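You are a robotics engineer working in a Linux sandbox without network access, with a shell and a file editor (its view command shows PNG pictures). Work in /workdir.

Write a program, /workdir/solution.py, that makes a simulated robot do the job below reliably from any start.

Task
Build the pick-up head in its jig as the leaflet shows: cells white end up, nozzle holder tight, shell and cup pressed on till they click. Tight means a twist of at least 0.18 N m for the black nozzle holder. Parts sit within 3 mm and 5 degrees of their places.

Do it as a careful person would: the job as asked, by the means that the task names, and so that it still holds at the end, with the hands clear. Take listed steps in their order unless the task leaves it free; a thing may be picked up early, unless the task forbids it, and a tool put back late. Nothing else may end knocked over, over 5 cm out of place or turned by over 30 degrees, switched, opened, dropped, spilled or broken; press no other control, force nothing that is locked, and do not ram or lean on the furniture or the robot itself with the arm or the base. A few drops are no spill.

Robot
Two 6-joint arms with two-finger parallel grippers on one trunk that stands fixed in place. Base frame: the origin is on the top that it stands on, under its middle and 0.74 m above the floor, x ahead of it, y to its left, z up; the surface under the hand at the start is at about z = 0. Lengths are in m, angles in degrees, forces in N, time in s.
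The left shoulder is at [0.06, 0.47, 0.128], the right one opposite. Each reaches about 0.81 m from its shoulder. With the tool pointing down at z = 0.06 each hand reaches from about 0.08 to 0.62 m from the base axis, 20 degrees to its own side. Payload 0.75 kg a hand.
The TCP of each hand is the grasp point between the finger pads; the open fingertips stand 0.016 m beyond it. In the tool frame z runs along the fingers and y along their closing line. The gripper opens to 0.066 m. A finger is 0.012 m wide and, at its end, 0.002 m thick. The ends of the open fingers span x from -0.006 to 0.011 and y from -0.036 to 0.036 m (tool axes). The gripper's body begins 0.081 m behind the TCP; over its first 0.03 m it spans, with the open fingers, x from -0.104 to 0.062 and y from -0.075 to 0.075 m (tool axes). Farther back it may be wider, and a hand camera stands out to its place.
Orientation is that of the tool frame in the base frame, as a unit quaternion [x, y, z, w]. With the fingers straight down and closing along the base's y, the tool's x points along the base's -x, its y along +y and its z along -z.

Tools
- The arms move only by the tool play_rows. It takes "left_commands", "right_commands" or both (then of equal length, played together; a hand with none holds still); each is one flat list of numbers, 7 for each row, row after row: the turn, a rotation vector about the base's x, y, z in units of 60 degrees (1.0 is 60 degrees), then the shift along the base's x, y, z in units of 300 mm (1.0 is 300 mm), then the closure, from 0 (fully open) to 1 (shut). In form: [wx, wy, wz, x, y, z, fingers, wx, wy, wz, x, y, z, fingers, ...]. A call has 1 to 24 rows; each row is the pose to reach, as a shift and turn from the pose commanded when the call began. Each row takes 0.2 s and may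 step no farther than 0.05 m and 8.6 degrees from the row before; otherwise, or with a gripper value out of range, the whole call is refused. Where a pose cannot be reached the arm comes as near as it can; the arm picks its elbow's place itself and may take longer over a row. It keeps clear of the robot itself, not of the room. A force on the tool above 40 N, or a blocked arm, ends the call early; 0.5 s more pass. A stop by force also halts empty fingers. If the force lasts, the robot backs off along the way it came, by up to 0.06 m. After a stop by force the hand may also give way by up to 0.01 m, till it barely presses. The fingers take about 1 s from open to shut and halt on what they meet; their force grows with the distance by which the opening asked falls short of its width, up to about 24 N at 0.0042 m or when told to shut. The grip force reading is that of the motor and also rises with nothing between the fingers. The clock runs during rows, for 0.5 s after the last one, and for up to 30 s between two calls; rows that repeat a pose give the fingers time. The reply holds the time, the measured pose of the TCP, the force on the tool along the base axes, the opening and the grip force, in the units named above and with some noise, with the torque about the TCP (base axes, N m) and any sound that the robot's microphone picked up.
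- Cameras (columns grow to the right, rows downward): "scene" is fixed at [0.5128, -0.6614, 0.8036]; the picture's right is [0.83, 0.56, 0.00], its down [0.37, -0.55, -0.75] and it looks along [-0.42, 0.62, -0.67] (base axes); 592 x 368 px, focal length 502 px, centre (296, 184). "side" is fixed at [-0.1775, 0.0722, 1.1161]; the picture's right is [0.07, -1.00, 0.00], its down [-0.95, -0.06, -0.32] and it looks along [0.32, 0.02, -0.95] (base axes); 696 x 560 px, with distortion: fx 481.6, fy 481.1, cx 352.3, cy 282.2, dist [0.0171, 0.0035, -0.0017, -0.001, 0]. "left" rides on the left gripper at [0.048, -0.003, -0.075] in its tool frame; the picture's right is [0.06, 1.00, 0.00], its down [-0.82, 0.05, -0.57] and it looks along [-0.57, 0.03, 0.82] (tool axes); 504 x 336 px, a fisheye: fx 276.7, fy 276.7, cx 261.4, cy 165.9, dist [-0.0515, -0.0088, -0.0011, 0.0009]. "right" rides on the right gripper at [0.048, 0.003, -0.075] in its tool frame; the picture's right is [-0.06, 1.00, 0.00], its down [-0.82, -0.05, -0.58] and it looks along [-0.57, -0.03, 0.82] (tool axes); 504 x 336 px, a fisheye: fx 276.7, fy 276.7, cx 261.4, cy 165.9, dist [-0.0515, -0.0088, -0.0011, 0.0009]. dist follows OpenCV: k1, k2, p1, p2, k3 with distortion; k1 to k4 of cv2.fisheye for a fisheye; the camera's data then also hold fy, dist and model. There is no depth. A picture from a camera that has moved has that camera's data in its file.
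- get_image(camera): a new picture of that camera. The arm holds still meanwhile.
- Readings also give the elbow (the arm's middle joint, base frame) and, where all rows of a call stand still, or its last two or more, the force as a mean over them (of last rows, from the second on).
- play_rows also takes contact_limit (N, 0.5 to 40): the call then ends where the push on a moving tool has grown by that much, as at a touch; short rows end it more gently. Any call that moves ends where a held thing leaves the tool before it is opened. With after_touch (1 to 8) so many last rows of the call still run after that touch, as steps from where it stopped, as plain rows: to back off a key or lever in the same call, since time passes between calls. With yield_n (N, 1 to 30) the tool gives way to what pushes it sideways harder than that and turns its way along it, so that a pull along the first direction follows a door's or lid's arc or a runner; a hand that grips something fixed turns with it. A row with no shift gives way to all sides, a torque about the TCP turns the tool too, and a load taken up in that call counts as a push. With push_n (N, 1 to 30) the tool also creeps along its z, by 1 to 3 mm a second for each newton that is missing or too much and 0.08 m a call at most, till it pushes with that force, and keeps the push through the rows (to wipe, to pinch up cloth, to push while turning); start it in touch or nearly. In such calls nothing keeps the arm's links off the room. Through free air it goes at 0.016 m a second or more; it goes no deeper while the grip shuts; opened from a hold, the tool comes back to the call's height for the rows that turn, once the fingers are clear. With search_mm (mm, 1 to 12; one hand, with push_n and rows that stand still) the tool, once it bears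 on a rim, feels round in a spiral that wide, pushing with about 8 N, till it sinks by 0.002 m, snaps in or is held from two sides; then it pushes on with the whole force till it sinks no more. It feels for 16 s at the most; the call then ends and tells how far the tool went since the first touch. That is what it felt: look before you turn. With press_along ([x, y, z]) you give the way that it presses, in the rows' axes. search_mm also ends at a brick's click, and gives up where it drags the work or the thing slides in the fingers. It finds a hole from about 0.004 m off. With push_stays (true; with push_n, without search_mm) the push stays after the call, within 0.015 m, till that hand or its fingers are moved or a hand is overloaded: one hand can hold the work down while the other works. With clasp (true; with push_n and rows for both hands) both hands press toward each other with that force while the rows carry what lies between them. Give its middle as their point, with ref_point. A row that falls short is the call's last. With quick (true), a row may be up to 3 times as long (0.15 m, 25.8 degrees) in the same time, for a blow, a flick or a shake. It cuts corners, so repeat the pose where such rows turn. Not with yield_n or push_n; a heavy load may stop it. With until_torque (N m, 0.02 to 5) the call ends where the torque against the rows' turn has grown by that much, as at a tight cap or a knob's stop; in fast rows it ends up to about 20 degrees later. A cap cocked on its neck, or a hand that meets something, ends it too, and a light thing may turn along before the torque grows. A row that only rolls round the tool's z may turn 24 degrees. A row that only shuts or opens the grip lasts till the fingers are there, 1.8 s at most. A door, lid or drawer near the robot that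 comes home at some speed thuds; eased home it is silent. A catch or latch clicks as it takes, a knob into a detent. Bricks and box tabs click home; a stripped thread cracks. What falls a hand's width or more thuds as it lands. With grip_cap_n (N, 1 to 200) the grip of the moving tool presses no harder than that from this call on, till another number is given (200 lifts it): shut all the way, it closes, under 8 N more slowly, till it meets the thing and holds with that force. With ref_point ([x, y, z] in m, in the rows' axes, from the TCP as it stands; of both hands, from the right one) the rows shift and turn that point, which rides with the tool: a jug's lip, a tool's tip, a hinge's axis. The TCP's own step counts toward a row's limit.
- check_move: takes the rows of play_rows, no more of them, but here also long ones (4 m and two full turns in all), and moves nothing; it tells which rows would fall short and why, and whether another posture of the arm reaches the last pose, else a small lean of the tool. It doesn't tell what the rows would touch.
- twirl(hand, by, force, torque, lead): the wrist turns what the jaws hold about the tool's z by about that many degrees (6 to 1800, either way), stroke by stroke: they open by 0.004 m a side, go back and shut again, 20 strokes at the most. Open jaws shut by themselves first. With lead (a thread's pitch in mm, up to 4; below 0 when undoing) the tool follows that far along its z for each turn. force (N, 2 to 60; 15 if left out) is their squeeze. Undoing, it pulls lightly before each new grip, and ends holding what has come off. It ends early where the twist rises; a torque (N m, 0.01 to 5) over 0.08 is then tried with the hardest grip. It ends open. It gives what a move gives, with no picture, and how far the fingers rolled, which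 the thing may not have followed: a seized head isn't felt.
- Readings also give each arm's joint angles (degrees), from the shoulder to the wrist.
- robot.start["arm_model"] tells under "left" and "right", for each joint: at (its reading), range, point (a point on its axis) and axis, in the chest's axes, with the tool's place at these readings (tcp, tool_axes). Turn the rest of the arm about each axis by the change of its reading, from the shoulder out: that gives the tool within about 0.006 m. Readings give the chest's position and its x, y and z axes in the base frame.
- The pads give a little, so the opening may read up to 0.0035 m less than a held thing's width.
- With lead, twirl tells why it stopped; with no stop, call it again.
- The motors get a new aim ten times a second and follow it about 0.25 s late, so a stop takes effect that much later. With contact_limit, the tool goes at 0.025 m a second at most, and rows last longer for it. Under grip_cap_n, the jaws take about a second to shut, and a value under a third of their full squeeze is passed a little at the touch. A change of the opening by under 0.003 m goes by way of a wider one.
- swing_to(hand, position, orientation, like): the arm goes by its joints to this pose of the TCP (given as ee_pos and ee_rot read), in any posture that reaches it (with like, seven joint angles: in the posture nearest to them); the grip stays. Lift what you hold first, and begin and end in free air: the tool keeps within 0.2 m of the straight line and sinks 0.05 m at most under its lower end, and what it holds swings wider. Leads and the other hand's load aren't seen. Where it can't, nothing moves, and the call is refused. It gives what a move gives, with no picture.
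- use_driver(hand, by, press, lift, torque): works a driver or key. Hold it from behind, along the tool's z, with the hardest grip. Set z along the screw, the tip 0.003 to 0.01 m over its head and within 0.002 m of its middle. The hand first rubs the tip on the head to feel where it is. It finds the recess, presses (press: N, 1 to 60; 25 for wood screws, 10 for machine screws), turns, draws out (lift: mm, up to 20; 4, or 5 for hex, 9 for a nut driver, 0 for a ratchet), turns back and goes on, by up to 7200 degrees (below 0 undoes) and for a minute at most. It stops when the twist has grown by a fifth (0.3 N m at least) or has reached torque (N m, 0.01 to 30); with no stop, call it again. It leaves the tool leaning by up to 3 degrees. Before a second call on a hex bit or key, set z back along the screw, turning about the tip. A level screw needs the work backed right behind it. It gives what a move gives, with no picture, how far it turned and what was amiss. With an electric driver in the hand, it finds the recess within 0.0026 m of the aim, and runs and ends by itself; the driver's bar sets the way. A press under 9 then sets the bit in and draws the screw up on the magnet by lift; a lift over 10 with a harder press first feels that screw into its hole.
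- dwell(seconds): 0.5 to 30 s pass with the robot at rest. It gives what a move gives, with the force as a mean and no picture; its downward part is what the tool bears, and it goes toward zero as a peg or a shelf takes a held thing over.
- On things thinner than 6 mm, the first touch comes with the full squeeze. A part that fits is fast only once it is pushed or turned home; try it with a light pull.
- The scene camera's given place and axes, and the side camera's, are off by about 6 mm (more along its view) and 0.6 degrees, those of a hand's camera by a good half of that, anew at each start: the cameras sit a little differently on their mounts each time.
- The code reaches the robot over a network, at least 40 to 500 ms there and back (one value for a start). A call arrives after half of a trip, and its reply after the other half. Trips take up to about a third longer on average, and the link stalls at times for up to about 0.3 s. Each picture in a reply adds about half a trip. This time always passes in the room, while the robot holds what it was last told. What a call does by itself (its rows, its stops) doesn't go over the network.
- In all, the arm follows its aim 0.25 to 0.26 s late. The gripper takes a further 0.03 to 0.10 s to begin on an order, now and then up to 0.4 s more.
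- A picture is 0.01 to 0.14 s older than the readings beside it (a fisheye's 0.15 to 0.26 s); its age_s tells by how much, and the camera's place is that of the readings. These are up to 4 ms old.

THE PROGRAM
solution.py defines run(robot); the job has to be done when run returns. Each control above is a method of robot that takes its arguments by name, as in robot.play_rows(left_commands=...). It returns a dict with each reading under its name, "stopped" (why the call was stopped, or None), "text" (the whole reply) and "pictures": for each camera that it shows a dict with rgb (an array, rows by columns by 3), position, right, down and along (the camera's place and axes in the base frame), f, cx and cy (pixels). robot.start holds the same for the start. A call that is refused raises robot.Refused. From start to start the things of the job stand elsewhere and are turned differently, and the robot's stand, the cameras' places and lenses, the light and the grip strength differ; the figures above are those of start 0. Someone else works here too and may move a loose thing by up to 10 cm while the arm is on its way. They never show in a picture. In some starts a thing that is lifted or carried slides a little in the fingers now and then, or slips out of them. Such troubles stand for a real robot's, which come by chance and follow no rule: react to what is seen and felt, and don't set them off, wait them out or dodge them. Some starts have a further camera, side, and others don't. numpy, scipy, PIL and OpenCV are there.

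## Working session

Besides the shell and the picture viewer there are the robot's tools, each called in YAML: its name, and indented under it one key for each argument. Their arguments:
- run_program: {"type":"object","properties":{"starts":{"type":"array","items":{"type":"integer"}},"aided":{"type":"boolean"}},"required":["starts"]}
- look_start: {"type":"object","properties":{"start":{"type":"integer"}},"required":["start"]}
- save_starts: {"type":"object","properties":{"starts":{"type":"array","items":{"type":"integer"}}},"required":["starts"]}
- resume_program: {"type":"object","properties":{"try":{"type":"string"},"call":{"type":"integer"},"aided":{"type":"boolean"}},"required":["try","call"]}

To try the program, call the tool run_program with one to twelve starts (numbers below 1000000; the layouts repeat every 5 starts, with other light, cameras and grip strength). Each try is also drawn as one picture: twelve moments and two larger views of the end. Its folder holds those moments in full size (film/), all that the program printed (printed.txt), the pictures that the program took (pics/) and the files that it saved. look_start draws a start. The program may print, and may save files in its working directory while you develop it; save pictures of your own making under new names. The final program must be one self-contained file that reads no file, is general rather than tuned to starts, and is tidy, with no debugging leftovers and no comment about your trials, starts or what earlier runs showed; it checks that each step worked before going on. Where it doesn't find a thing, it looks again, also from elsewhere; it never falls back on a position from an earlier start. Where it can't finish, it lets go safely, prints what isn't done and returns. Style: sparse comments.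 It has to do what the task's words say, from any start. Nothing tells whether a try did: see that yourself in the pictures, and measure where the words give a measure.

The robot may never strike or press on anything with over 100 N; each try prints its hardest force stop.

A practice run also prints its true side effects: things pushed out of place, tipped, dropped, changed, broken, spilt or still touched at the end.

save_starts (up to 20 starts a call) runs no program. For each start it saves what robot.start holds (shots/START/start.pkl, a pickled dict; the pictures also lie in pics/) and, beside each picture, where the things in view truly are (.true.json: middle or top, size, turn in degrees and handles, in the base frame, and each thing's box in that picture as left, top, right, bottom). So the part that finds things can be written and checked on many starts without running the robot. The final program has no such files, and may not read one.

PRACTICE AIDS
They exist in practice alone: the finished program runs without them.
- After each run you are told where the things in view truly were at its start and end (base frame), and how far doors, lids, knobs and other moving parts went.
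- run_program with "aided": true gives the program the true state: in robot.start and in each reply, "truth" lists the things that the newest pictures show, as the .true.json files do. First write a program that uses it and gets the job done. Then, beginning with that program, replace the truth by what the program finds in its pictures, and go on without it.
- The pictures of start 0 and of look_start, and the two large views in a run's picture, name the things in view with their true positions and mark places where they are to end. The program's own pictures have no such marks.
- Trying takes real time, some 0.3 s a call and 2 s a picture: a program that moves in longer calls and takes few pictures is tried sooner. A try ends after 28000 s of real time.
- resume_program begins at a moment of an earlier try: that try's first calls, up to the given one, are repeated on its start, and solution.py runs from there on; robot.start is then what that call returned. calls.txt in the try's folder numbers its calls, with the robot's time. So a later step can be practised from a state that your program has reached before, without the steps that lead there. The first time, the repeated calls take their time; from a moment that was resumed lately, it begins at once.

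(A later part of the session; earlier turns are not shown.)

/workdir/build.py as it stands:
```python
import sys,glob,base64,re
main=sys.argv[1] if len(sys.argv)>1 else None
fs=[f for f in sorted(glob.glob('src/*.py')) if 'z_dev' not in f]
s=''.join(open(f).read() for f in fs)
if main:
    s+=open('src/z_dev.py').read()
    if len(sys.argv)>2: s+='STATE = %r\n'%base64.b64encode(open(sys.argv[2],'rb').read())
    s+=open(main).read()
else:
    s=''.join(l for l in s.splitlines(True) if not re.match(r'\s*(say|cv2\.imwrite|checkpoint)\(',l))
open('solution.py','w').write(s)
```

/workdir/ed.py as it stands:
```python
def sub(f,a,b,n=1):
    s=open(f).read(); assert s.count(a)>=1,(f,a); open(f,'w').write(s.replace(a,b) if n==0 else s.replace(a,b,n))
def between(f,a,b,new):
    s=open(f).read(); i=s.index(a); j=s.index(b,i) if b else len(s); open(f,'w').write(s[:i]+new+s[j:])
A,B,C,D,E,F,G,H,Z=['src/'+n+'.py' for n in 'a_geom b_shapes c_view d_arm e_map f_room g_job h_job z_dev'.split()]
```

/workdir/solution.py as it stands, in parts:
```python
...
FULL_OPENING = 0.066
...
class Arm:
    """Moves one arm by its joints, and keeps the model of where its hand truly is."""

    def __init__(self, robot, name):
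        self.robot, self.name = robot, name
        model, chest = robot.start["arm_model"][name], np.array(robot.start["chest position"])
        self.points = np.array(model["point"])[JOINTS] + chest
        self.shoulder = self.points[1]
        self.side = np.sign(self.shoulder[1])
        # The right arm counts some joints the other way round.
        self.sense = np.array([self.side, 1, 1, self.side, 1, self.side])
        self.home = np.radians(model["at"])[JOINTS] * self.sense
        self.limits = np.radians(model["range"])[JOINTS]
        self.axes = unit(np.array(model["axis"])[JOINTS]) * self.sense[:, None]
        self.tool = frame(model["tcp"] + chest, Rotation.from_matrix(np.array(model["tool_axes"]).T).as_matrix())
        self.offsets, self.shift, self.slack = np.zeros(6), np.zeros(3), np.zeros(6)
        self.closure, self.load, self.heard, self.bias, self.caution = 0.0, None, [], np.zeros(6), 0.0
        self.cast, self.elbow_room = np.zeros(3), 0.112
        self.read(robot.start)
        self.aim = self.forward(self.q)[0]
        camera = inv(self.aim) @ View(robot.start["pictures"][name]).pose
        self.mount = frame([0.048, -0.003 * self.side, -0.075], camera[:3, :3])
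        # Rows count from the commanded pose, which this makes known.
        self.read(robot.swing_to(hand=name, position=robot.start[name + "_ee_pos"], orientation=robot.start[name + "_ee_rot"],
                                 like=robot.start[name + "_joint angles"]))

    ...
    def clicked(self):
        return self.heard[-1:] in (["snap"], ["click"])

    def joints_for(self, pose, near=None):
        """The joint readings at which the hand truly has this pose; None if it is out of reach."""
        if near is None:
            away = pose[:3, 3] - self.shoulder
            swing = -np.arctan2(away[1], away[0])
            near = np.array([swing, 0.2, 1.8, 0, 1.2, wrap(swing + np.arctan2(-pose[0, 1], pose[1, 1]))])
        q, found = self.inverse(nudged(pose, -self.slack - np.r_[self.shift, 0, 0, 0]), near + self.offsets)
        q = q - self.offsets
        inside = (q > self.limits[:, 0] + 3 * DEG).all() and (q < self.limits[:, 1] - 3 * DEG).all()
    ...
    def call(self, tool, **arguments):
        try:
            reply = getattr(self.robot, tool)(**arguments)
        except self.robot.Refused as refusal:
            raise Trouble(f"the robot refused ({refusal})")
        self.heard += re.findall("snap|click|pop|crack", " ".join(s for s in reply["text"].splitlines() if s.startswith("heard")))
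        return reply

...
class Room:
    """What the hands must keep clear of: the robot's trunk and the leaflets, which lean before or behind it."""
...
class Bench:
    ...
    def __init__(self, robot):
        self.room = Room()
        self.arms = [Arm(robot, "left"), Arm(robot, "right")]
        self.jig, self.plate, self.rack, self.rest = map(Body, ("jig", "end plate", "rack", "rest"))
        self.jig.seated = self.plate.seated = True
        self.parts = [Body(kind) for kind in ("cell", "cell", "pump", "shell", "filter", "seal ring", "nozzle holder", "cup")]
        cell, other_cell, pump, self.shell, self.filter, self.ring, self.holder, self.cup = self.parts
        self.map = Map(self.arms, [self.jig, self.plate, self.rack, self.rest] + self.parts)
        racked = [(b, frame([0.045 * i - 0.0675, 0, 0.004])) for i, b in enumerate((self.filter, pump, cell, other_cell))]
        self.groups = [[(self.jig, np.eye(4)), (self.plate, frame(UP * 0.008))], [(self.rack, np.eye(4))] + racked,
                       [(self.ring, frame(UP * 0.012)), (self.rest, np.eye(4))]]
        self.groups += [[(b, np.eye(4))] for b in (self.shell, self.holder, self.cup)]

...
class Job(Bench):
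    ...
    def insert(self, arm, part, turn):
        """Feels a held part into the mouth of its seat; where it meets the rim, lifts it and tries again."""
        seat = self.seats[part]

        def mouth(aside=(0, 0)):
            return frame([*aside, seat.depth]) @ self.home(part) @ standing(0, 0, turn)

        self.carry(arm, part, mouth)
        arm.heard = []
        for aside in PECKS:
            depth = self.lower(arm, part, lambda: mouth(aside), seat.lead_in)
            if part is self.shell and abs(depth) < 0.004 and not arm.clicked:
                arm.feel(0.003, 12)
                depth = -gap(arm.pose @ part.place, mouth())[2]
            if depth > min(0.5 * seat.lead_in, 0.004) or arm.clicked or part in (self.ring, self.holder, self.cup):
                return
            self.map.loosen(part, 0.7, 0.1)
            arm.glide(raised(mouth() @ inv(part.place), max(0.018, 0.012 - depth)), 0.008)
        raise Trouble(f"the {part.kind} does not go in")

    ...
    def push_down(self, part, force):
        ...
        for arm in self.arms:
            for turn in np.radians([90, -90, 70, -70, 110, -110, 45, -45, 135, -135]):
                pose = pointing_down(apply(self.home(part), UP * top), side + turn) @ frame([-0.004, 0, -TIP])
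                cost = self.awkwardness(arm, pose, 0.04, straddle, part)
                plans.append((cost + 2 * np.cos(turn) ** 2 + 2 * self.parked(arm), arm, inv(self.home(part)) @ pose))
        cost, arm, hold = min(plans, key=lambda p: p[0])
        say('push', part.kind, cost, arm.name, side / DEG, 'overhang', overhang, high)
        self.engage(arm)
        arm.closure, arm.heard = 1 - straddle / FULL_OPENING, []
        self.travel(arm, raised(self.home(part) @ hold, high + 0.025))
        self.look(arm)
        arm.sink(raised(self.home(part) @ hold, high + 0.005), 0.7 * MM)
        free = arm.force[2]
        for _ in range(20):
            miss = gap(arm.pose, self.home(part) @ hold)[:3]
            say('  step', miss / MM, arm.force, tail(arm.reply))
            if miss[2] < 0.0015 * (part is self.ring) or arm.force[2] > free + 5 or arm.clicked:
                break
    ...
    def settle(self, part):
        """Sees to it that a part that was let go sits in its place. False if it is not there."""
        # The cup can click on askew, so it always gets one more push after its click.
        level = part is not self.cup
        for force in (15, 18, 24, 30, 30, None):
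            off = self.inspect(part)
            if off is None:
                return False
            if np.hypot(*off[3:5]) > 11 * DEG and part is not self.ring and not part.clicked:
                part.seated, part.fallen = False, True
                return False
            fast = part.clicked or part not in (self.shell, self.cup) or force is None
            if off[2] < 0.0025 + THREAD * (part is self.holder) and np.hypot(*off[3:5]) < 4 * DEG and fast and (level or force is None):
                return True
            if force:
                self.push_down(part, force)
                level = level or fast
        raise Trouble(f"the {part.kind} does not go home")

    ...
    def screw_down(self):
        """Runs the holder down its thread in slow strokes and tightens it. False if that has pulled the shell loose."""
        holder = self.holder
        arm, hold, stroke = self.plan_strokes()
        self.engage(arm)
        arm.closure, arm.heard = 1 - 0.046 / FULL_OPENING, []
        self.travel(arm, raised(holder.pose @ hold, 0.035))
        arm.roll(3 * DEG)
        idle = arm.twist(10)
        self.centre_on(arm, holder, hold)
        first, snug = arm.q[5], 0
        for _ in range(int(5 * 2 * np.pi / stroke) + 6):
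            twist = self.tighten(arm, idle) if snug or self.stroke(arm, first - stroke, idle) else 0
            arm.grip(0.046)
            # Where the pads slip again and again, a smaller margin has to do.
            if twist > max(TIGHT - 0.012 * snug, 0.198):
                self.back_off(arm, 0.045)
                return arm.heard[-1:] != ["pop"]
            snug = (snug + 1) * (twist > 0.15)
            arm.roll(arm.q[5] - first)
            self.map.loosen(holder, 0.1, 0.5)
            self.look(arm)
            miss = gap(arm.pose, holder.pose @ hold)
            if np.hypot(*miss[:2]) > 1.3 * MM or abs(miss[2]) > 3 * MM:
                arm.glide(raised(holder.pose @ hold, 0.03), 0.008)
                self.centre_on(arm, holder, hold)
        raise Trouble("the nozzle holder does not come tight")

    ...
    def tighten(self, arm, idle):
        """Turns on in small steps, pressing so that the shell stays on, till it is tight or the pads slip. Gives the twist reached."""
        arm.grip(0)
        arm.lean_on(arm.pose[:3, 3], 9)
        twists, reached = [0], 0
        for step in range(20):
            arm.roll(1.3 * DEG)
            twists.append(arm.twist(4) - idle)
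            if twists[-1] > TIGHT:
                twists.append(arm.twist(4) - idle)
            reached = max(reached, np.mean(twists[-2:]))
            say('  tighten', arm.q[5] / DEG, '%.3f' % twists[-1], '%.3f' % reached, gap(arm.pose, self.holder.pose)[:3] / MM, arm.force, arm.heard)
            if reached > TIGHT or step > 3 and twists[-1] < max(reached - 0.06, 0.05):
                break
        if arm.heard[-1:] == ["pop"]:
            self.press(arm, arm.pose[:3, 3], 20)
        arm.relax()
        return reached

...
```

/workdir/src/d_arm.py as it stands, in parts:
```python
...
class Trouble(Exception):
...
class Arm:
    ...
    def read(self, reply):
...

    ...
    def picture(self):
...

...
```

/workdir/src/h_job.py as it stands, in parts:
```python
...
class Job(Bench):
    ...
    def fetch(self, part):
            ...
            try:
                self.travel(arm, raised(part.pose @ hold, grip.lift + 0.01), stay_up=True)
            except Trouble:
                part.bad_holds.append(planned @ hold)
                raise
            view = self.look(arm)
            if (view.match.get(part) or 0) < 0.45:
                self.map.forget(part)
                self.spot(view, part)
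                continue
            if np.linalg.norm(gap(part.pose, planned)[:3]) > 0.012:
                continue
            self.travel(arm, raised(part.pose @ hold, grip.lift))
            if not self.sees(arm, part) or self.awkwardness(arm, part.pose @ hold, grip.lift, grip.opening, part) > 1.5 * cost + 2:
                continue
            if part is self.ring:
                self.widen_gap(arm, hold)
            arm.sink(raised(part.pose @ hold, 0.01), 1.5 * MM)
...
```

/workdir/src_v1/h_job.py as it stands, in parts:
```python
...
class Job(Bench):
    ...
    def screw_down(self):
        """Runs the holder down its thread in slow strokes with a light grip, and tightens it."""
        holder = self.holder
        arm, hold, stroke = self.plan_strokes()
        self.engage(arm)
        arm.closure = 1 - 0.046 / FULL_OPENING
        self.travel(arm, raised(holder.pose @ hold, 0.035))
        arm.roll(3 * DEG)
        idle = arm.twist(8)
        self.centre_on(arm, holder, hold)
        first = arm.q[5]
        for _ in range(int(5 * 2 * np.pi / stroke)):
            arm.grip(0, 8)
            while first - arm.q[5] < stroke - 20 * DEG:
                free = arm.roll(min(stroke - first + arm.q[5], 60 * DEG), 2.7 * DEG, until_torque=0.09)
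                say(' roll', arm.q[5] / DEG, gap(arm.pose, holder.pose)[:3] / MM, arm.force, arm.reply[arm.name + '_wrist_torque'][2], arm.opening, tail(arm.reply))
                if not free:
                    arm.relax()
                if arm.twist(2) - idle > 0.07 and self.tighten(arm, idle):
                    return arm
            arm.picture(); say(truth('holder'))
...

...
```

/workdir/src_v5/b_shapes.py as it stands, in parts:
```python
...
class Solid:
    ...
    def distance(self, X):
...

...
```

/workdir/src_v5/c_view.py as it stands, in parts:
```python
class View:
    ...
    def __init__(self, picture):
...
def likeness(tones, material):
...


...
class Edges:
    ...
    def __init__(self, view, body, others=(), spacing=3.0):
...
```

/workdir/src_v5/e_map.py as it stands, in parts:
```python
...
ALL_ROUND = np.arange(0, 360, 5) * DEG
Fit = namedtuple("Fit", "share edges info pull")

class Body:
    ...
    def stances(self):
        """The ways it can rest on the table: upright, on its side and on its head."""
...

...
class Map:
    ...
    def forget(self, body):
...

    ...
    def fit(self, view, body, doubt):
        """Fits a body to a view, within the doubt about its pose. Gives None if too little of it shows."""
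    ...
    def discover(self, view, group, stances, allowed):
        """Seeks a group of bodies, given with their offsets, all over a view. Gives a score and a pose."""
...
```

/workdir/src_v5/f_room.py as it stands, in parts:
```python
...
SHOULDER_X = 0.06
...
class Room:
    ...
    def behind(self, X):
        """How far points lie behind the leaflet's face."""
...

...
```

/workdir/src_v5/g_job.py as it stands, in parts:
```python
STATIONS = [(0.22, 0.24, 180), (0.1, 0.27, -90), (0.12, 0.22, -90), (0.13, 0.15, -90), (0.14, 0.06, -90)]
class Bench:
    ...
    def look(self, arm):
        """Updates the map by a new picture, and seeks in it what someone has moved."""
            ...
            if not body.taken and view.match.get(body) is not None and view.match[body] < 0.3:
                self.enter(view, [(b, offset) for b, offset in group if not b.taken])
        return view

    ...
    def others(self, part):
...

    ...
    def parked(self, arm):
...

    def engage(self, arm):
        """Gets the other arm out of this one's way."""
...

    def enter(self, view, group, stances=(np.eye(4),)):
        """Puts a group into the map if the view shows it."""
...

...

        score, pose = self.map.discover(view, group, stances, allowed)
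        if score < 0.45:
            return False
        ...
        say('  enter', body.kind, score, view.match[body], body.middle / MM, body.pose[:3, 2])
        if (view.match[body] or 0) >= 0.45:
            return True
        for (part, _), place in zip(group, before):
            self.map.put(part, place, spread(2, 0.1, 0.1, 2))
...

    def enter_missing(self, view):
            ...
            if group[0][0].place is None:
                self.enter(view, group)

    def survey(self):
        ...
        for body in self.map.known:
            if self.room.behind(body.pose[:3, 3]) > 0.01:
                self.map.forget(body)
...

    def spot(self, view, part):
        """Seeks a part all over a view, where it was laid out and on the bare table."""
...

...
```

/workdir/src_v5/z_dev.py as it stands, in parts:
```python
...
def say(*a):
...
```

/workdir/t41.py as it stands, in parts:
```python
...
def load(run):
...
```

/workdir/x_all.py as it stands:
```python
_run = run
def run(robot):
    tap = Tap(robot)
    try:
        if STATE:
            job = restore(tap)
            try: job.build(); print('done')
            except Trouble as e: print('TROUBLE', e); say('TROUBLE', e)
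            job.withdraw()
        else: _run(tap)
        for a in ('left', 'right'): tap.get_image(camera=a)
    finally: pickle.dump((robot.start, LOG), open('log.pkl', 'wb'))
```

View /workdir/v/a.jpg

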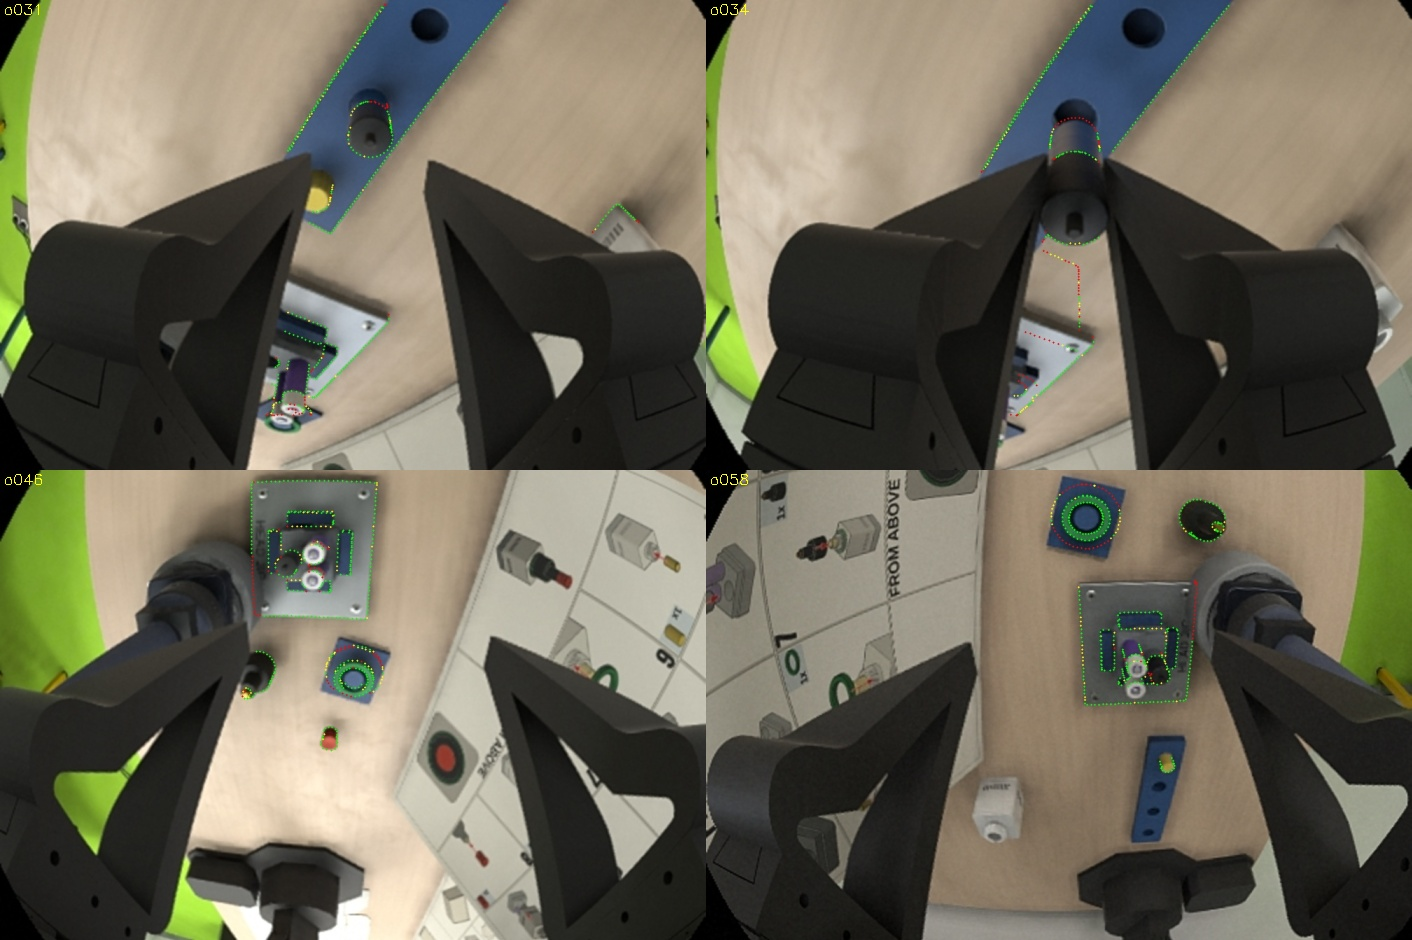

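```bash
cd /workdir && cat > e2.py <<'E'
from ed import *
sub(G,"""                self.enter(view, [(b, offset) for b, offset in group if not b.taken])""",
"""                self.enter(view, [(b, offset) for b, offset in group if not b.taken], SURE)""")
between(G,"    def enter(self, view, group","        if score < 0.45:",'''    def may_be(self, body, spots):
        """Where a thing may be: not behind the leaflet, nor at its twin's place, nor the shell on the jig's bright plate."""
        rivals = [b for b in self.others(body) if b.kind == body.kind or (body, b) == (self.shell, self.jig)]
        return np.all([self.room.behind(spots) < 0.01] + [b.distance(spots) > 0.02 for b in rivals], 0)

    def enter(self, view, group, needed, stances=(np.eye(4),)):
        """Puts a group into the map if the view shows it, with at least this share of its edges matching."""
        body, offset = group[0]
        score, pose = self.map.discover(view, group, stances, lambda spots: self.may_be(body, spots))
''')
sub(G,"        if (view.match[body] or 0) >= 0.45:\n            return True\n        for (part","        if (view.match[body] or 0) >= needed:\n            return True\n        for (part")
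sub(G,"                self.enter(view, group)\n","                self.enter(view, group, SEEN)\n")
sub(G,"            if self.room.behind(body.pose[:3, 3]) > 0.01:","            if not self.may_be(body, body.pose[:3, 3]):")
between(G,"    def spot(self",None,'''    def spot(self, view, part, needed):
        """Seeks a part all over a view, where it was laid out and on the bare table."""
        for group in self.groups:
            left = [(b, offset) for b, offset in group if b is part or not b.taken]
            if part in dict(left) and len(left) > 1 and self.enter(view, left, needed) and (view.match[part] or 0) >= SEEN:
                return True
        self.map.forget(part)
        return part is not self.plate and self.enter(view, [(part, np.eye(4))], needed, part.stances())

    def scan(self):
        """Views from where the hands are, and then from all over the bench."""
        for arm in sorted(self.arms, key=self.parked):
            if not self.parked(arm):
                yield self.look(arm)
            self.engage(arm)
            for station in STATIONS[::-1] + [(SHOULDER_X + 0.12 * self.room.side, 0.2, -90)]:
                self.station(arm, *station)
                yield self.look(arm)

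    def seek(self, part):
        """Looks round till a view shows a part for sure, or else makes do with a fair likeness."""
        views = []
        for view in self.scan():
            views.append(view)
            if self.spot(view, part, SURE):
                return
        if not any(self.spot(view, part, SEEN) for view in views):
            raise Trouble(f"the {part.kind} is nowhere to be seen")
''')
sub(H,"self.spot(view, part)\n","self.spot(view, part, SURE)\n")
sub(E,'Fit = namedtuple','# Shares of a body\'s edges that match a picture.\nSEEN, SURE = 0.45, 0.65\nFit = namedtuple')
E
python3 e2.py; grep -n "0\.45" src/*.py | cut -c1-170; awk '/checkpoint 5/{f=1} /checkpoint 7/{f=0} f' runs/049_start102/say.txt | grep -v "sink\|step\|look\|route\|roll\|tighten" | cut -c1-190 | sed 's/  */ /g; s/\(\.[0-9][0-9]\)[0-9]\{4,\}/\1/g'
```

```text
src/e_map.py:14:SEEN, SURE = 0.45, 0.65
src/e_map.py:197:        for slide, doubtful, sure in [] if body.seated else [(3, 0.8, 0.6), (10, 0.45, 0.7)][:1 + (body.holder is not None)]:
src/e_map.py:204:        if fit.share >= 0.45:
src/e_map.py:222:                body.missed = (body.missed + 1) * (view.match[body] < 0.45)
src/g_job.py:32:        return (self.look(arm).match.get(body) or 0) >= 0.45
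src/g_job.py:105:        if score < 0.45:
src/h_job.py:146:            if (view.match.get(part) or 0) < 0.45:
src/z_dev.py:10:        if np.linalg.norm(b.middle - view.pose[:3, 3]) > 0.45: continue
== checkpoint 5 call 268 t None
pick seal ring right 0.61 lean 0.0 yaw 80.25
 held 0.0053 23.2 [ 4.93 15.2 18.85] [-0.15 -0. ]
insert seal ring 0.51
TROUBLE the right arm was stopped (stopped in row 3 (right hand): the held thing left the tool; the commanded pose is now the measured one) call 297
 merits [0. 0. 0. 0. 0. 0. 0. 0. 0. 0. 0. 0.18 0.59 0.54 0.82 0.83 0.19 0. 0. 0. 0. 0. 0. ]
 result [ 1.03 3.28 10.76 -27.22 6.76 1.71] []
push seal ring 2.08 left -104.00 overhang 0.00 0.00
 merits [0. 0. 0. 0. 0. 0. 0. 0. 0. 0. 0.31 0.26 0.81 0.8 0.83 0.82 0. 0. 0. 0. 0. 0. 0. ]
 result [ 0.97 0.92 9.78 -27.81 16.44 2.33] []
push seal ring 0.02 left -118.57 overhang 0.00 0.00
 merits [0.72 0.7 0.66 0. 0. 0. 0.33 0. 0.52 0. 0.24 0. 0.46 0.27 0.48 0.44 0.55 0.41 0.51 0.45 0.39 0.41 0.45]
 result [ 0.05 -0.48 0.74 0.21 0.27 0. ] []
== checkpoint 6 call 351 t None
pick nozzle holder left 0.06 lean 0.0 yaw 292.16
 held 0.0312 23.1 [-0.65 0. 22.77] [-0.16 -0. ]
insert nozzle holder 0.0
 merits [0.16 0.18 0.25 0.29]
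 result False []
 merits [0. 0.17 0.21 0.19]
 result False []
 merits [0.25 0.24 0.11 0.11]
 merits [0.87 0.87 0.85 0.86 0.87 0.25 0.84 0.87]
 result [-0.79 -2.07 7.64 10.72 -0.13 -0.08] []
push nozzle holder 0.36 left 85.52 overhang 0.00 0.00
 merits [0.84 0.86 0.85 0.85]
 result [ 0.24 0.24 4.64 -0.22 0.22 0. ] []
== checkpoint screw call 403 t None
strokes -0.36 left 180.0
 merits [0.79 0.79 0.8 0.23]
 result [-0.47 0.25 1.75 -0.13 -0.56 -0. ] []
```

```bash
cd /workdir && python3 - <<'E'
from ed import *
sub(E,"(10, 0.45, 0.7)]","(10, SEEN, 0.7)]"); sub(E,"if fit.share >= 0.45:","if fit.share >= SEEN:"); sub(E,"view.match[body] < 0.45","view.match[body] < SEEN")
sub(G,"or 0) >= 0.45","or 0) >= SEEN"); sub(H,"or 0) < 0.45","or 0) < SEEN")
E
awk '/insert nozzle/{f=1} /checkpoint screw/{f=0} f' runs/049_start102/say.txt | head -26 | cut -c1-190 | sed 's/  */ /g; s/\(\.[0-9][0-9]\)[0-9]\{4,\}/\1/g; s/None |//'; for s in 100 101 103 104 105 106 107 108 109; do awk '/insert nozzle/{f=1} /checkpoint screw/{f=0} f' runs/049_start$s/say.txt | grep "step\|result" | tail -2 | cut -c1-70 | tr '\n' ' '; echo; done
```

```text
insert nozzle holder 0.0
 route 1 [0.3] 5
 look72 c370 [ 0.03 0.52 0.1 -0.35 -0.04 -0.04] nozz:0.94 jig:0.93 shel:0.85 seal:0.83 held [-0.61 0.13 21.6 ] [ 0.69 -0.14]
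 look73 c372 [ 0.02 0.23 0.04 -0.19 0.07 -0.01] nozz:0.92 jig:0.92 shel:0.83 seal:0.86 held [-0.55 0.12 21.46] [ 0.79 -0.15]
 sink [-0.33 -0.18 9.17 -0.01 0.06 -0.35] [ 0.7 -0.8 1.7]
 sink [-0.23 -1.12 4.08 -0.24 0.1 0.23] [ 0.1 -1.8 2.2]
 sink [-0.53 0.38 -0.18 -0.14 0.02 0.13] [-0.1 -1.5 2.2]
 look74 c375 [ 0.02 0.11 -0.14 -0.05 0.13 -0. ] nozz:0.90 jig:0.91 shel:0.94 seal:0.91 held [-0.45 0.13 21.35] [ 0.8 -0.18]
 sink [-0.53 0.58 7.79 -0.22 0.13 0.09] [-0.1 -1.5 2.2]
 sink [-0.02 0.29 4.1 -0.03 -0.01 -0.03] [ 0.3 -1. 2.6]
 sink [-0.3 0.59 1.7 -0.02 -0.01 0.01] [ 0.3 -1.7 2.5]
 sink [-0.3 0.38 0.35 0.14 0.01 -0.14] [-0.3 0.1 1.8]
 step [-0.3 0.44 4.35] [-0.3 0.1 1.8]  
 step [-0.18 -0.57 2.96] [0.3 0.1 1.8]  
 step [-0.12 -1.09 2.56] [0.3 0.2 1.9]  
 step [-0.09 -0.79 0.96] [ 1. -0.9 6.1]  
 route 1 [0.3] 3
 look75 c387 [ 0.24 0.28 -0.28 0.17 -0.15 0.09] jig:0.99 shel:0.56 seal:0.82 filt:0.00 
 merits [0.16 0.18 0.25 0.29]
 result False []
 route 1 [0.3] 12
 look76 c389 [ 0.48 0.36 0.4 0.28 -0.05 0.01] jig:0.96 shel:0.63 seal:0.75 filt:0.00 
 merits [0. 0.17 0.21 0.19]
 result False []
 route 1 [0.3] 11
 look77 c391 [-0.52 0.48 -0.34 0.15 -0.13 0.03] jig:0.81 rack:0.85 shel:0.56 seal:0.59 filt:0.00 
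  step [ 0.32  0.63 -3.55] [0.1 1.9 5.8] None |   result [ 0.09  0.26  4.92 -0.15 -0.13 -0.  ] [] 
  step [ 0.01 -0.35 -3.27] [-0.5 -3.2  9.9] None | heard: pop  result [ 0.19 -0.01  3.75 -0.24  0.08 -0.01] [] 
  step [ 0.02 -0.78 -3.31] [2.1 8.  5.3] None |   result [-0.06  0.39  3.39 -0.44  0.13 -0.  ] [] 
  step [ 0.05  0.56 -3.25] [-0.4  0.7  6.4] None |   result [ 0.2  -0.12  3.92  0.07  0.16 -0.  ] [] 
  step [ 0.15  0.06 -3.15] [0.4 3.2 5.6] None |   result [-0.06 -0.11  5.17  0.14 -0.19 -0.  ] [] 
  step [-0.15 -0.85 -0.21] [-0.2 -1.7  8.3] None |   result [-0.06  0.42  5.39 -0.52 -0.24 -0.  ] [] 
  step [ 0.12 -0.33  0.26] [ 0.9 -3.9  9.2] None |   result [ 0.04 -0.31  2.9   0.24 -0.15 -0.  ] [] 
  step [ 0.28 -0.63 -3.51] [0.7 2.1 6.8] None |   result [ 0.02 -0.19  4.82  0.21  0.12 -0.  ] [] 
  step [-0.2   0.46  0.56] [-0.4  0.   5.7] None |   result [ 0.36  0.08  2.98 -0.11  0.13 -0.  ] [] 
```

```bash
cd /workdir && cat > t46.py <<'E'
import pickle,sys,re,glob
for d in sorted(sum((glob.glob(f'runs/{b}_start*') for b in sys.argv[1:]),[])):
    start,LOG=pickle.load(open(d+'/log.pkl','rb'))
    cps=[(int(m.group(2)),m.group(1)) for m in re.finditer(r'== checkpoint (\S+) call (\d+)',open(d+'/say.txt').read())]
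    out=[]
    for i,(n,k,o) in enumerate(LOG):
        for l in o.get('text','').splitlines():
            if l.startswith('heard'):
                ph=[c for j,c in cps if j<=i]
                a='left' if 'left_commands' in k else 'right'
                f=o.get(a+'_wrist_force',[0,0,0])
                out.append(f"{ph[-1] if ph else '-'}:{l[7:]}@{i}({f[2]:.0f})")
    print(d[5:],' '.join(out),len(LOG))
E
python3 t46.py 047 049
```

```text
047_start19 3:snap@273(4) 6:pop@429(10) screw:snap@793(3) 7:snap@959(11) 992
047_start20 3:snap@218(7) 7:snap@818(7) 850
047_start21 3:snap@235(6) 7:snap@694(9) 726
047_start22 3:snap@211(3) 7:snap@714(9) 747
047_start23 3:snap@237(7) 7:snap@802(6) 838
047_start24 3:snap@211(7) 6:pop@379(8) screw:snap@685(4) 7:snap@793(4) 828
047_start25 3:snap@247(5) 7:snap@616(5) 650
047_start26  1614
047_start27 3:snap@233(4) 7:snap@715(8) 748
047_start28 3:snap@447(4) 7:snap@1036(7) 1067
047_start29 3:snap@224(5) 7:snap@782(7) 816
049_start100 3:snap@252(4) 7:snap@707(8) 744
049_start101 3:snap@244(1) 6:pop@403(10) screw:snap@707(4) 7:snap@804(8) 837
049_start102 3:snap@218(5) 6:pop@395(20) screw:snap@631(6) 7:snap@728(6) 767
049_start103 3:snap@535(2) 7:snap@1091(8) 1123
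049_start104 3:snap@233(6) 7:snap@808(9) 841
049_start105 3:snap@210(4) 7:snap@604(8) 637
049_start106 3:snap@356(10) 7:snap@897(6) 931
049_start107 3:snap@210(7) 7:snap@704(8) 739
049_start108 3:snap@222(9) 7:snap@790(12) 819
049_start109 3:snap@212(9) 7:snap@854(8) 888
```

```bash
cd /workdir && cat > e2.py <<'E'
from ed import *
sub(D,"def __init__(self, robot, name):\n        self.robot, self.name = robot, name","def __init__(self, robot, name, heard):\n        self.robot, self.name, self.heard = robot, name, heard")
sub(D,"self.closure, self.load, self.heard, self.bias, self.caution = 0.0, None, [], np.zeros(6), 0.0","self.closure, self.load, self.bias, self.caution = 0.0, None, np.zeros(6), 0.0")
sub(D,'''        return self.heard[-1:] in (["snap"], ["click"])
''','''        return self.heard[-1:] in (["snap"], ["click"])

    @property
    def popped(self):
        """Whether a catch has come open and has not been heard to take again."""
        return self.heard[-1:] == ["pop"]

    def listen(self):
        self.heard[:] = ["pop"] * self.popped
''')
sub(D,'"snap|click|pop|crack"','"snap|click|pop"')
sub(G,'''        self.room = Room()
        self.arms = [Arm(robot, "left"), Arm(robot, "right")]''','''        self.room, heard = Room(), []
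        self.arms = [Arm(robot, "left", heard), Arm(robot, "right", heard)]''')
sub(H,"        arm.heard = []\n","        arm.listen()\n")
sub(H,"        arm.closure, arm.heard = 1 - straddle / FULL_OPENING, []\n","        arm.closure = 1 - straddle / FULL_OPENING\n        arm.listen()\n")
sub(H,"        arm.closure, arm.heard = 1 - 0.046 / FULL_OPENING, []\n","        arm.closure = 1 - 0.046 / FULL_OPENING\n        arm.listen()\n")
sub(H,'return arm.heard[-1:] != ["pop"]','return not arm.popped')
sub(H,'if arm.heard[-1:] == ["pop"]:','if arm.popped:')
sub(H,"fast = part.clicked or part not in (self.shell, self.cup) or force is None","fast = part.clicked and not self.arms[0].popped or part not in (self.shell, self.cup) or force is None")
sub(H,"False if that has pulled the shell loose.","False if the shell has come loose.")
E
python3 e2.py; grep -n "heard" src/*.py | cut -c1-160; python3 build.py; python3 -m pyflakes solution.py 2>&1 | head; python3 -c "import ast;ast.parse(open('solution.py').read())"; wc solution.py; cat src/c_view.py
```

```text
src/d_arm.py:20:    def __init__(self, robot, name, heard):
src/d_arm.py:21:        self.robot, self.name, self.heard = robot, name, heard
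src/d_arm.py:82:        return self.heard[-1:] in (["snap"], ["click"])
src/d_arm.py:86:        """Whether a catch has come open and has not been heard to take again."""
src/d_arm.py:87:        return self.heard[-1:] == ["pop"]
src/d_arm.py:90:        self.heard[:] = ["pop"] * self.popped
src/d_arm.py:119:        self.heard += re.findall("snap|click|pop", " ".join(s for s in reply["text"].splitlines() if s.startswith("heard")))
src/g_job.py:10:        self.room, heard = Room(), []
src/g_job.py:11:        self.arms = [Arm(robot, "left", heard), Arm(robot, "right", heard)]
src/h_job.py:490:            say('  tighten', arm.q[5] / DEG, '%.3f' % twists[-1], '%.3f' % reached, gap(arm.pose, self.holder.pose)[:3] / MM, arm.force, arm.he
python3.13: No module named pyflakes
 1828 11788 92194 solution.py
class View:
    """One picture, its lens and the pose of its camera."""

    def __init__(self, picture):
        self.rgb = picture["rgb"]
        axes = np.array([picture["right"], picture["down"], picture["along"]], float).T
        self.pose = frame(picture["position"], Rotation.from_matrix(axes).as_matrix())
        self.focal = np.array([picture["f"], picture.get("fy", picture["f"])])
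        self.centre = np.array([picture["cx"], picture["cy"]])
        self.k = np.r_[picture.get("dist", []), np.zeros(5)]
        self.fisheye = picture.get("model") == "fisheye"
        self.smooth = cv2.GaussianBlur(self.rgb.astype(np.float32), (0, 0), 0.7)
        self.clear = np.zeros(self.rgb.shape[:2], np.uint8)
        self.clear[3:-3, 3:-3] = 1
        if self.fisheye:
            rows, cols = np.indices(self.clear.shape)
            self.clear[np.hypot(cols - self.centre[0], rows - self.centre[1]) > 0.93 * self.focal[0]] = 0
        self.tones = tone(self.smooth)

    def balance(self, cast):
        """Takes the camera's colour cast and the exposure out of the tones, going by the table."""
        off = self.tones[::4, ::4][self.clear[::4, ::4] > 0] - PLAIN_TABLE
        bare = (np.hypot(*(off - cast)[:, 1:].T) < 0.05) & (abs(off - cast)[:, 0] < 0.6)
        self.tones -= (np.median(off[bare], 0) if bare.sum() > 200 else cast).astype(np.float32)

    def pixels(self, X):
        """Pixels of points given in the camera's axes."""
        k = self.k
        if self.fisheye:
            r = np.hypot(X[..., 0], X[..., 1]) + 1e-12
            t = np.minimum(np.arctan2(r, X[..., 2]), 1.4)
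            s = t * t
            bent = t * (1 + s * (k[0] + s * (k[1] + s * (k[2] + s * k[3]))))
            return X[..., :2] * (bent / r)[..., None] * self.focal + self.centre
        x, y = np.moveaxis(X[..., :2] / np.maximum(X[..., 2:], 1e-3), -1, 0)
        s = np.minimum(x * x + y * y, 2)
        g = 1 + s * (k[0] + s * (k[1] + s * k[4]))
        bent = [x * g + 2 * k[2] * x * y + k[3] * (s + 2 * x * x), y * g + k[2] * (s + 2 * y * y) + 2 * k[3] * x * y]
        return np.stack(bent, -1) * self.focal + self.centre

    def project(self, X):
        return self.pixels(apply(inv(self.pose), X))

    def rays(self, uv):
        aim = (np.asarray(uv, float) - self.centre) / self.focal
        m = aim
        for _ in range(6):
            t = np.linalg.norm(m, axis=-1, keepdims=True) + 1e-12
            X = np.concatenate([m * np.sin(t) / t, np.cos(t)] if self.fisheye else [m, np.ones_like(t)], -1)
            m = m + aim - (self.pixels(X) - self.centre) / self.focal
        return unit(X) @ self.pose[:3, :3].T

    def ground(self, uv, z):
        ray, eye = self.rays(uv), self.pose[:3, 3]
        return eye + ray * ((z - eye[2]) / np.minimum(ray[..., 2], -1e-3))[..., None]

    @staticmethod
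    def sample(image, uv, mode=cv2.INTER_LINEAR):
        if not uv.size:
            return np.zeros(uv.shape[:-1] + image.shape[2:], image.dtype)
        count = uv.size // 2
        grid = np.resize(np.clip(uv, -9, 9999).astype(np.float32), (count // 256 + 1, 256, 2))
        values = cv2.remap(image, grid, None, mode).reshape((-1,) + image.shape[2:])
        return values[:count].reshape(uv.shape[:-1] + image.shape[2:])

    def sees(self, uv):
        return self.sample(self.clear, uv, cv2.INTER_NEAREST) > 0

    def normals(self, X, tangents):
        uv = self.project(X)
        t = unit(self.project(X + 1e-4 * tangents) - uv)
        return uv, np.stack([-t[..., 1], t[..., 0]], -1)

    def slopes(self, X, normals, origin):
        """How far each point goes along its normal in the picture for a nudge about the origin."""
        uv = self.project(X)
        g = np.stack([((self.project(X + 1e-5 * e) - uv) * normals).sum(1) / 1e-5 for e in np.eye(3)], 1)
        return np.c_[g, np.cross(X - origin, g)]


def likeness(tones, material):
    return np.exp(-0.5 * (((tones - TONES[material]) / SPREADS[material]) ** 2).sum(-1) - 2.0 * (material == MIRROR))


def contrast(tones, inner, outer):
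    """From 1 where the tones are those of the inner material to -1 where they are the outer one's."""
    a, b = likeness(tones, inner), likeness(tones, outer)
    return (a - b) / (a + b + 0.01)


def boundary(first, second, inner, outer):
    """How much the tones on the two sides of an edge look like these materials. Black is darker than anything."""
    plain = (contrast(first, inner, outer) - contrast(second, inner, outer)) / 2
    sign = (inner == BLACK) * 1.0 - (outer == BLACK)
    dark = likeness(np.where(sign[..., None] > 0, first, second), BLACK) ** 0.5
    return np.where(sign, np.maximum(plain, dark * (2 * sign * (second - first)[..., 0]).clip(-1, 0.8)), plain)


class Edges:
    """The visible edges of a body, with the materials that lie on their two sides."""

    def __init__(self, view, body, others=(), spacing=3.0):
        eye = view.pose[:3, 3]
        near = apply(inv(body.pose), eye)
        found = [s.edges(near, spacing * np.linalg.norm(s.middle - near) / view.focal[0]) for s in body.solids]
        self.view = view
        self.local, self.tangents = (np.vstack(part) for part in zip(*found))
        self.source = np.concatenate([np.full(len(X), i) for i, (X, _) in enumerate(found)])
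        self.inner = self.outer = self.outward = self.source
        self.keep(view.sees(view.project(self.placed(body.pose)[0])))
        X, t = self.placed(body.pose)
        uv, n = view.normals(X, t)
        rays = view.rays(np.vstack([uv - 1.8 * n, uv + 1.8 * n, uv]))
        solids = [(b, s) for b in [body] + [b for b in others if b is not body] for s in b.solids]
        depth, hit, on_end = np.full(len(rays), np.inf), np.full(len(rays), -1), np.zeros(len(rays), bool)
        for i, (b, solid) in enumerate(solids):
            d, end = solid.cast(apply(inv(b.pose), eye), rays @ b.pose[:3, :3])
            nearer = d < depth
            depth[nearer], hit[nearer], on_end[nearer] = d[nearer], i, end[nearer]
        depth, hit, on_end = (a.reshape(3, -1) for a in (depth, hit, on_end))
        self.inner, self.outer = np.array([s.material for _, s in solids] + [0])[hit[:2]]
        own = hit[:2] == self.source
        self.outward = own[0] * 1.0 - own[1]
        ahead = np.linalg.norm(X - eye, axis=1) - depth
        crease = (self.inner == WHITE) & own.all(0) & (on_end[0] != on_end[1])
        distinct = (((TONES[self.inner] - TONES[self.outer]) / SPREADS[self.inner]) ** 2).sum(1) > 2
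        distinct |= (self.inner == MIRROR) != (self.outer == MIRROR)
        # A white wall in the shade takes on the table's colour, so any line may be its edge.
        wall = np.array([s.material == WHITE and s.half.any() for _, s in solids] + [False])[hit[:2]] & ~on_end[:2]
        shaded = wall.any(0) & np.isin([self.inner, self.outer], (WHITE, TABLE)).all(0)
        self.inner[shaded] = self.outer[shaded] = SHADE
        self.keep(own.any(0) & (ahead[2] < 2 * MM) & (own | (ahead[:2] < 4 * MM)).all(0) & (distinct | crease))

    def __len__(self):
        return len(self.local)

    def keep(self, mask):
        for name in ("local", "tangents", "source", "inner", "outer", "outward"):
            setattr(self, name, getattr(self, name)[mask])

    def placed(self, pose):
        return apply(pose, self.local), self.tangents @ pose[:3, :3].T

    def agreement(self, pose, nudges, side=2.0):
        """How well the picture shows these edges for each nudge of the body's pose."""
        view = self.view
        R = Rotation.from_rotvec(nudges[:, 3:]).as_matrix() @ pose[:3, :3]
        X = self.local @ R.transpose(0, 2, 1) + (pose[:3, 3] + nudges[:, :3])[:, None]
        uv, n = view.normals(X, self.tangents @ R.transpose(0, 2, 1))
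        match = boundary(*(view.sample(view.tones, uv + s * n) for s in (-side, side)), self.inner, self.outer)
        telling = self.inner != self.outer
        seen = view.sees(uv) & telling
        return (match * seen).sum(-1) / np.maximum(seen.sum(-1), 0.7 * telling.sum() + 2)

    def measure(self, pose, width):
        """The best matching edge in the picture within width pixels: place, normal and weight."""
        view = self.view
        uv, n = view.normals(*self.placed(pose))
        s = np.arange(-width - 2, width + 2.01, 0.5)
        line = uv[:, None] + s[:, None] * n[:, None]
        rgb, tones = view.sample(view.smooth, line), view.sample(view.tones, line)
        inner, outer = self.inner[:, None], self.outer[:, None]
        same = likeness(tones, inner) ** 0.3
        match = np.where(inner == outer, 0.6 * same[:, :-8] * same[:, 8:], boundary(tones[:, :-8], tones[:, 8:], inner, outer))
        slope = np.linalg.norm(rgb[:, 2:] - rgb[:, :-2], axis=-1)
        a, b, c = slope[:, 2:-4], slope[:, 3:-3], slope[:, 4:-2]
        s, clear = s[4:-4], view.sees(line)
        merit = match.clip(0) * b / (b + 7) * (b >= a) * (b > c) * clear[:, :-8] * clear[:, 8:]
        pick = np.arange(len(uv)), (merit * np.exp(-0.5 * (s / width) ** 2)).argmax(1)
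        a, b, c = a[pick], b[pick], c[pick]
        offset = s[pick[1]] + (0.25 * (a - c) / np.minimum(a - 2 * b + c, -1e-6)).clip(-0.25, 0.25)
        return uv + offset[:, None] * n, n, np.where(merit[pick] > 0.12, merit[pick], 0)
```

```bash
cd /workdir && python3 build.py x_all.py
```

```text
(no output)
```

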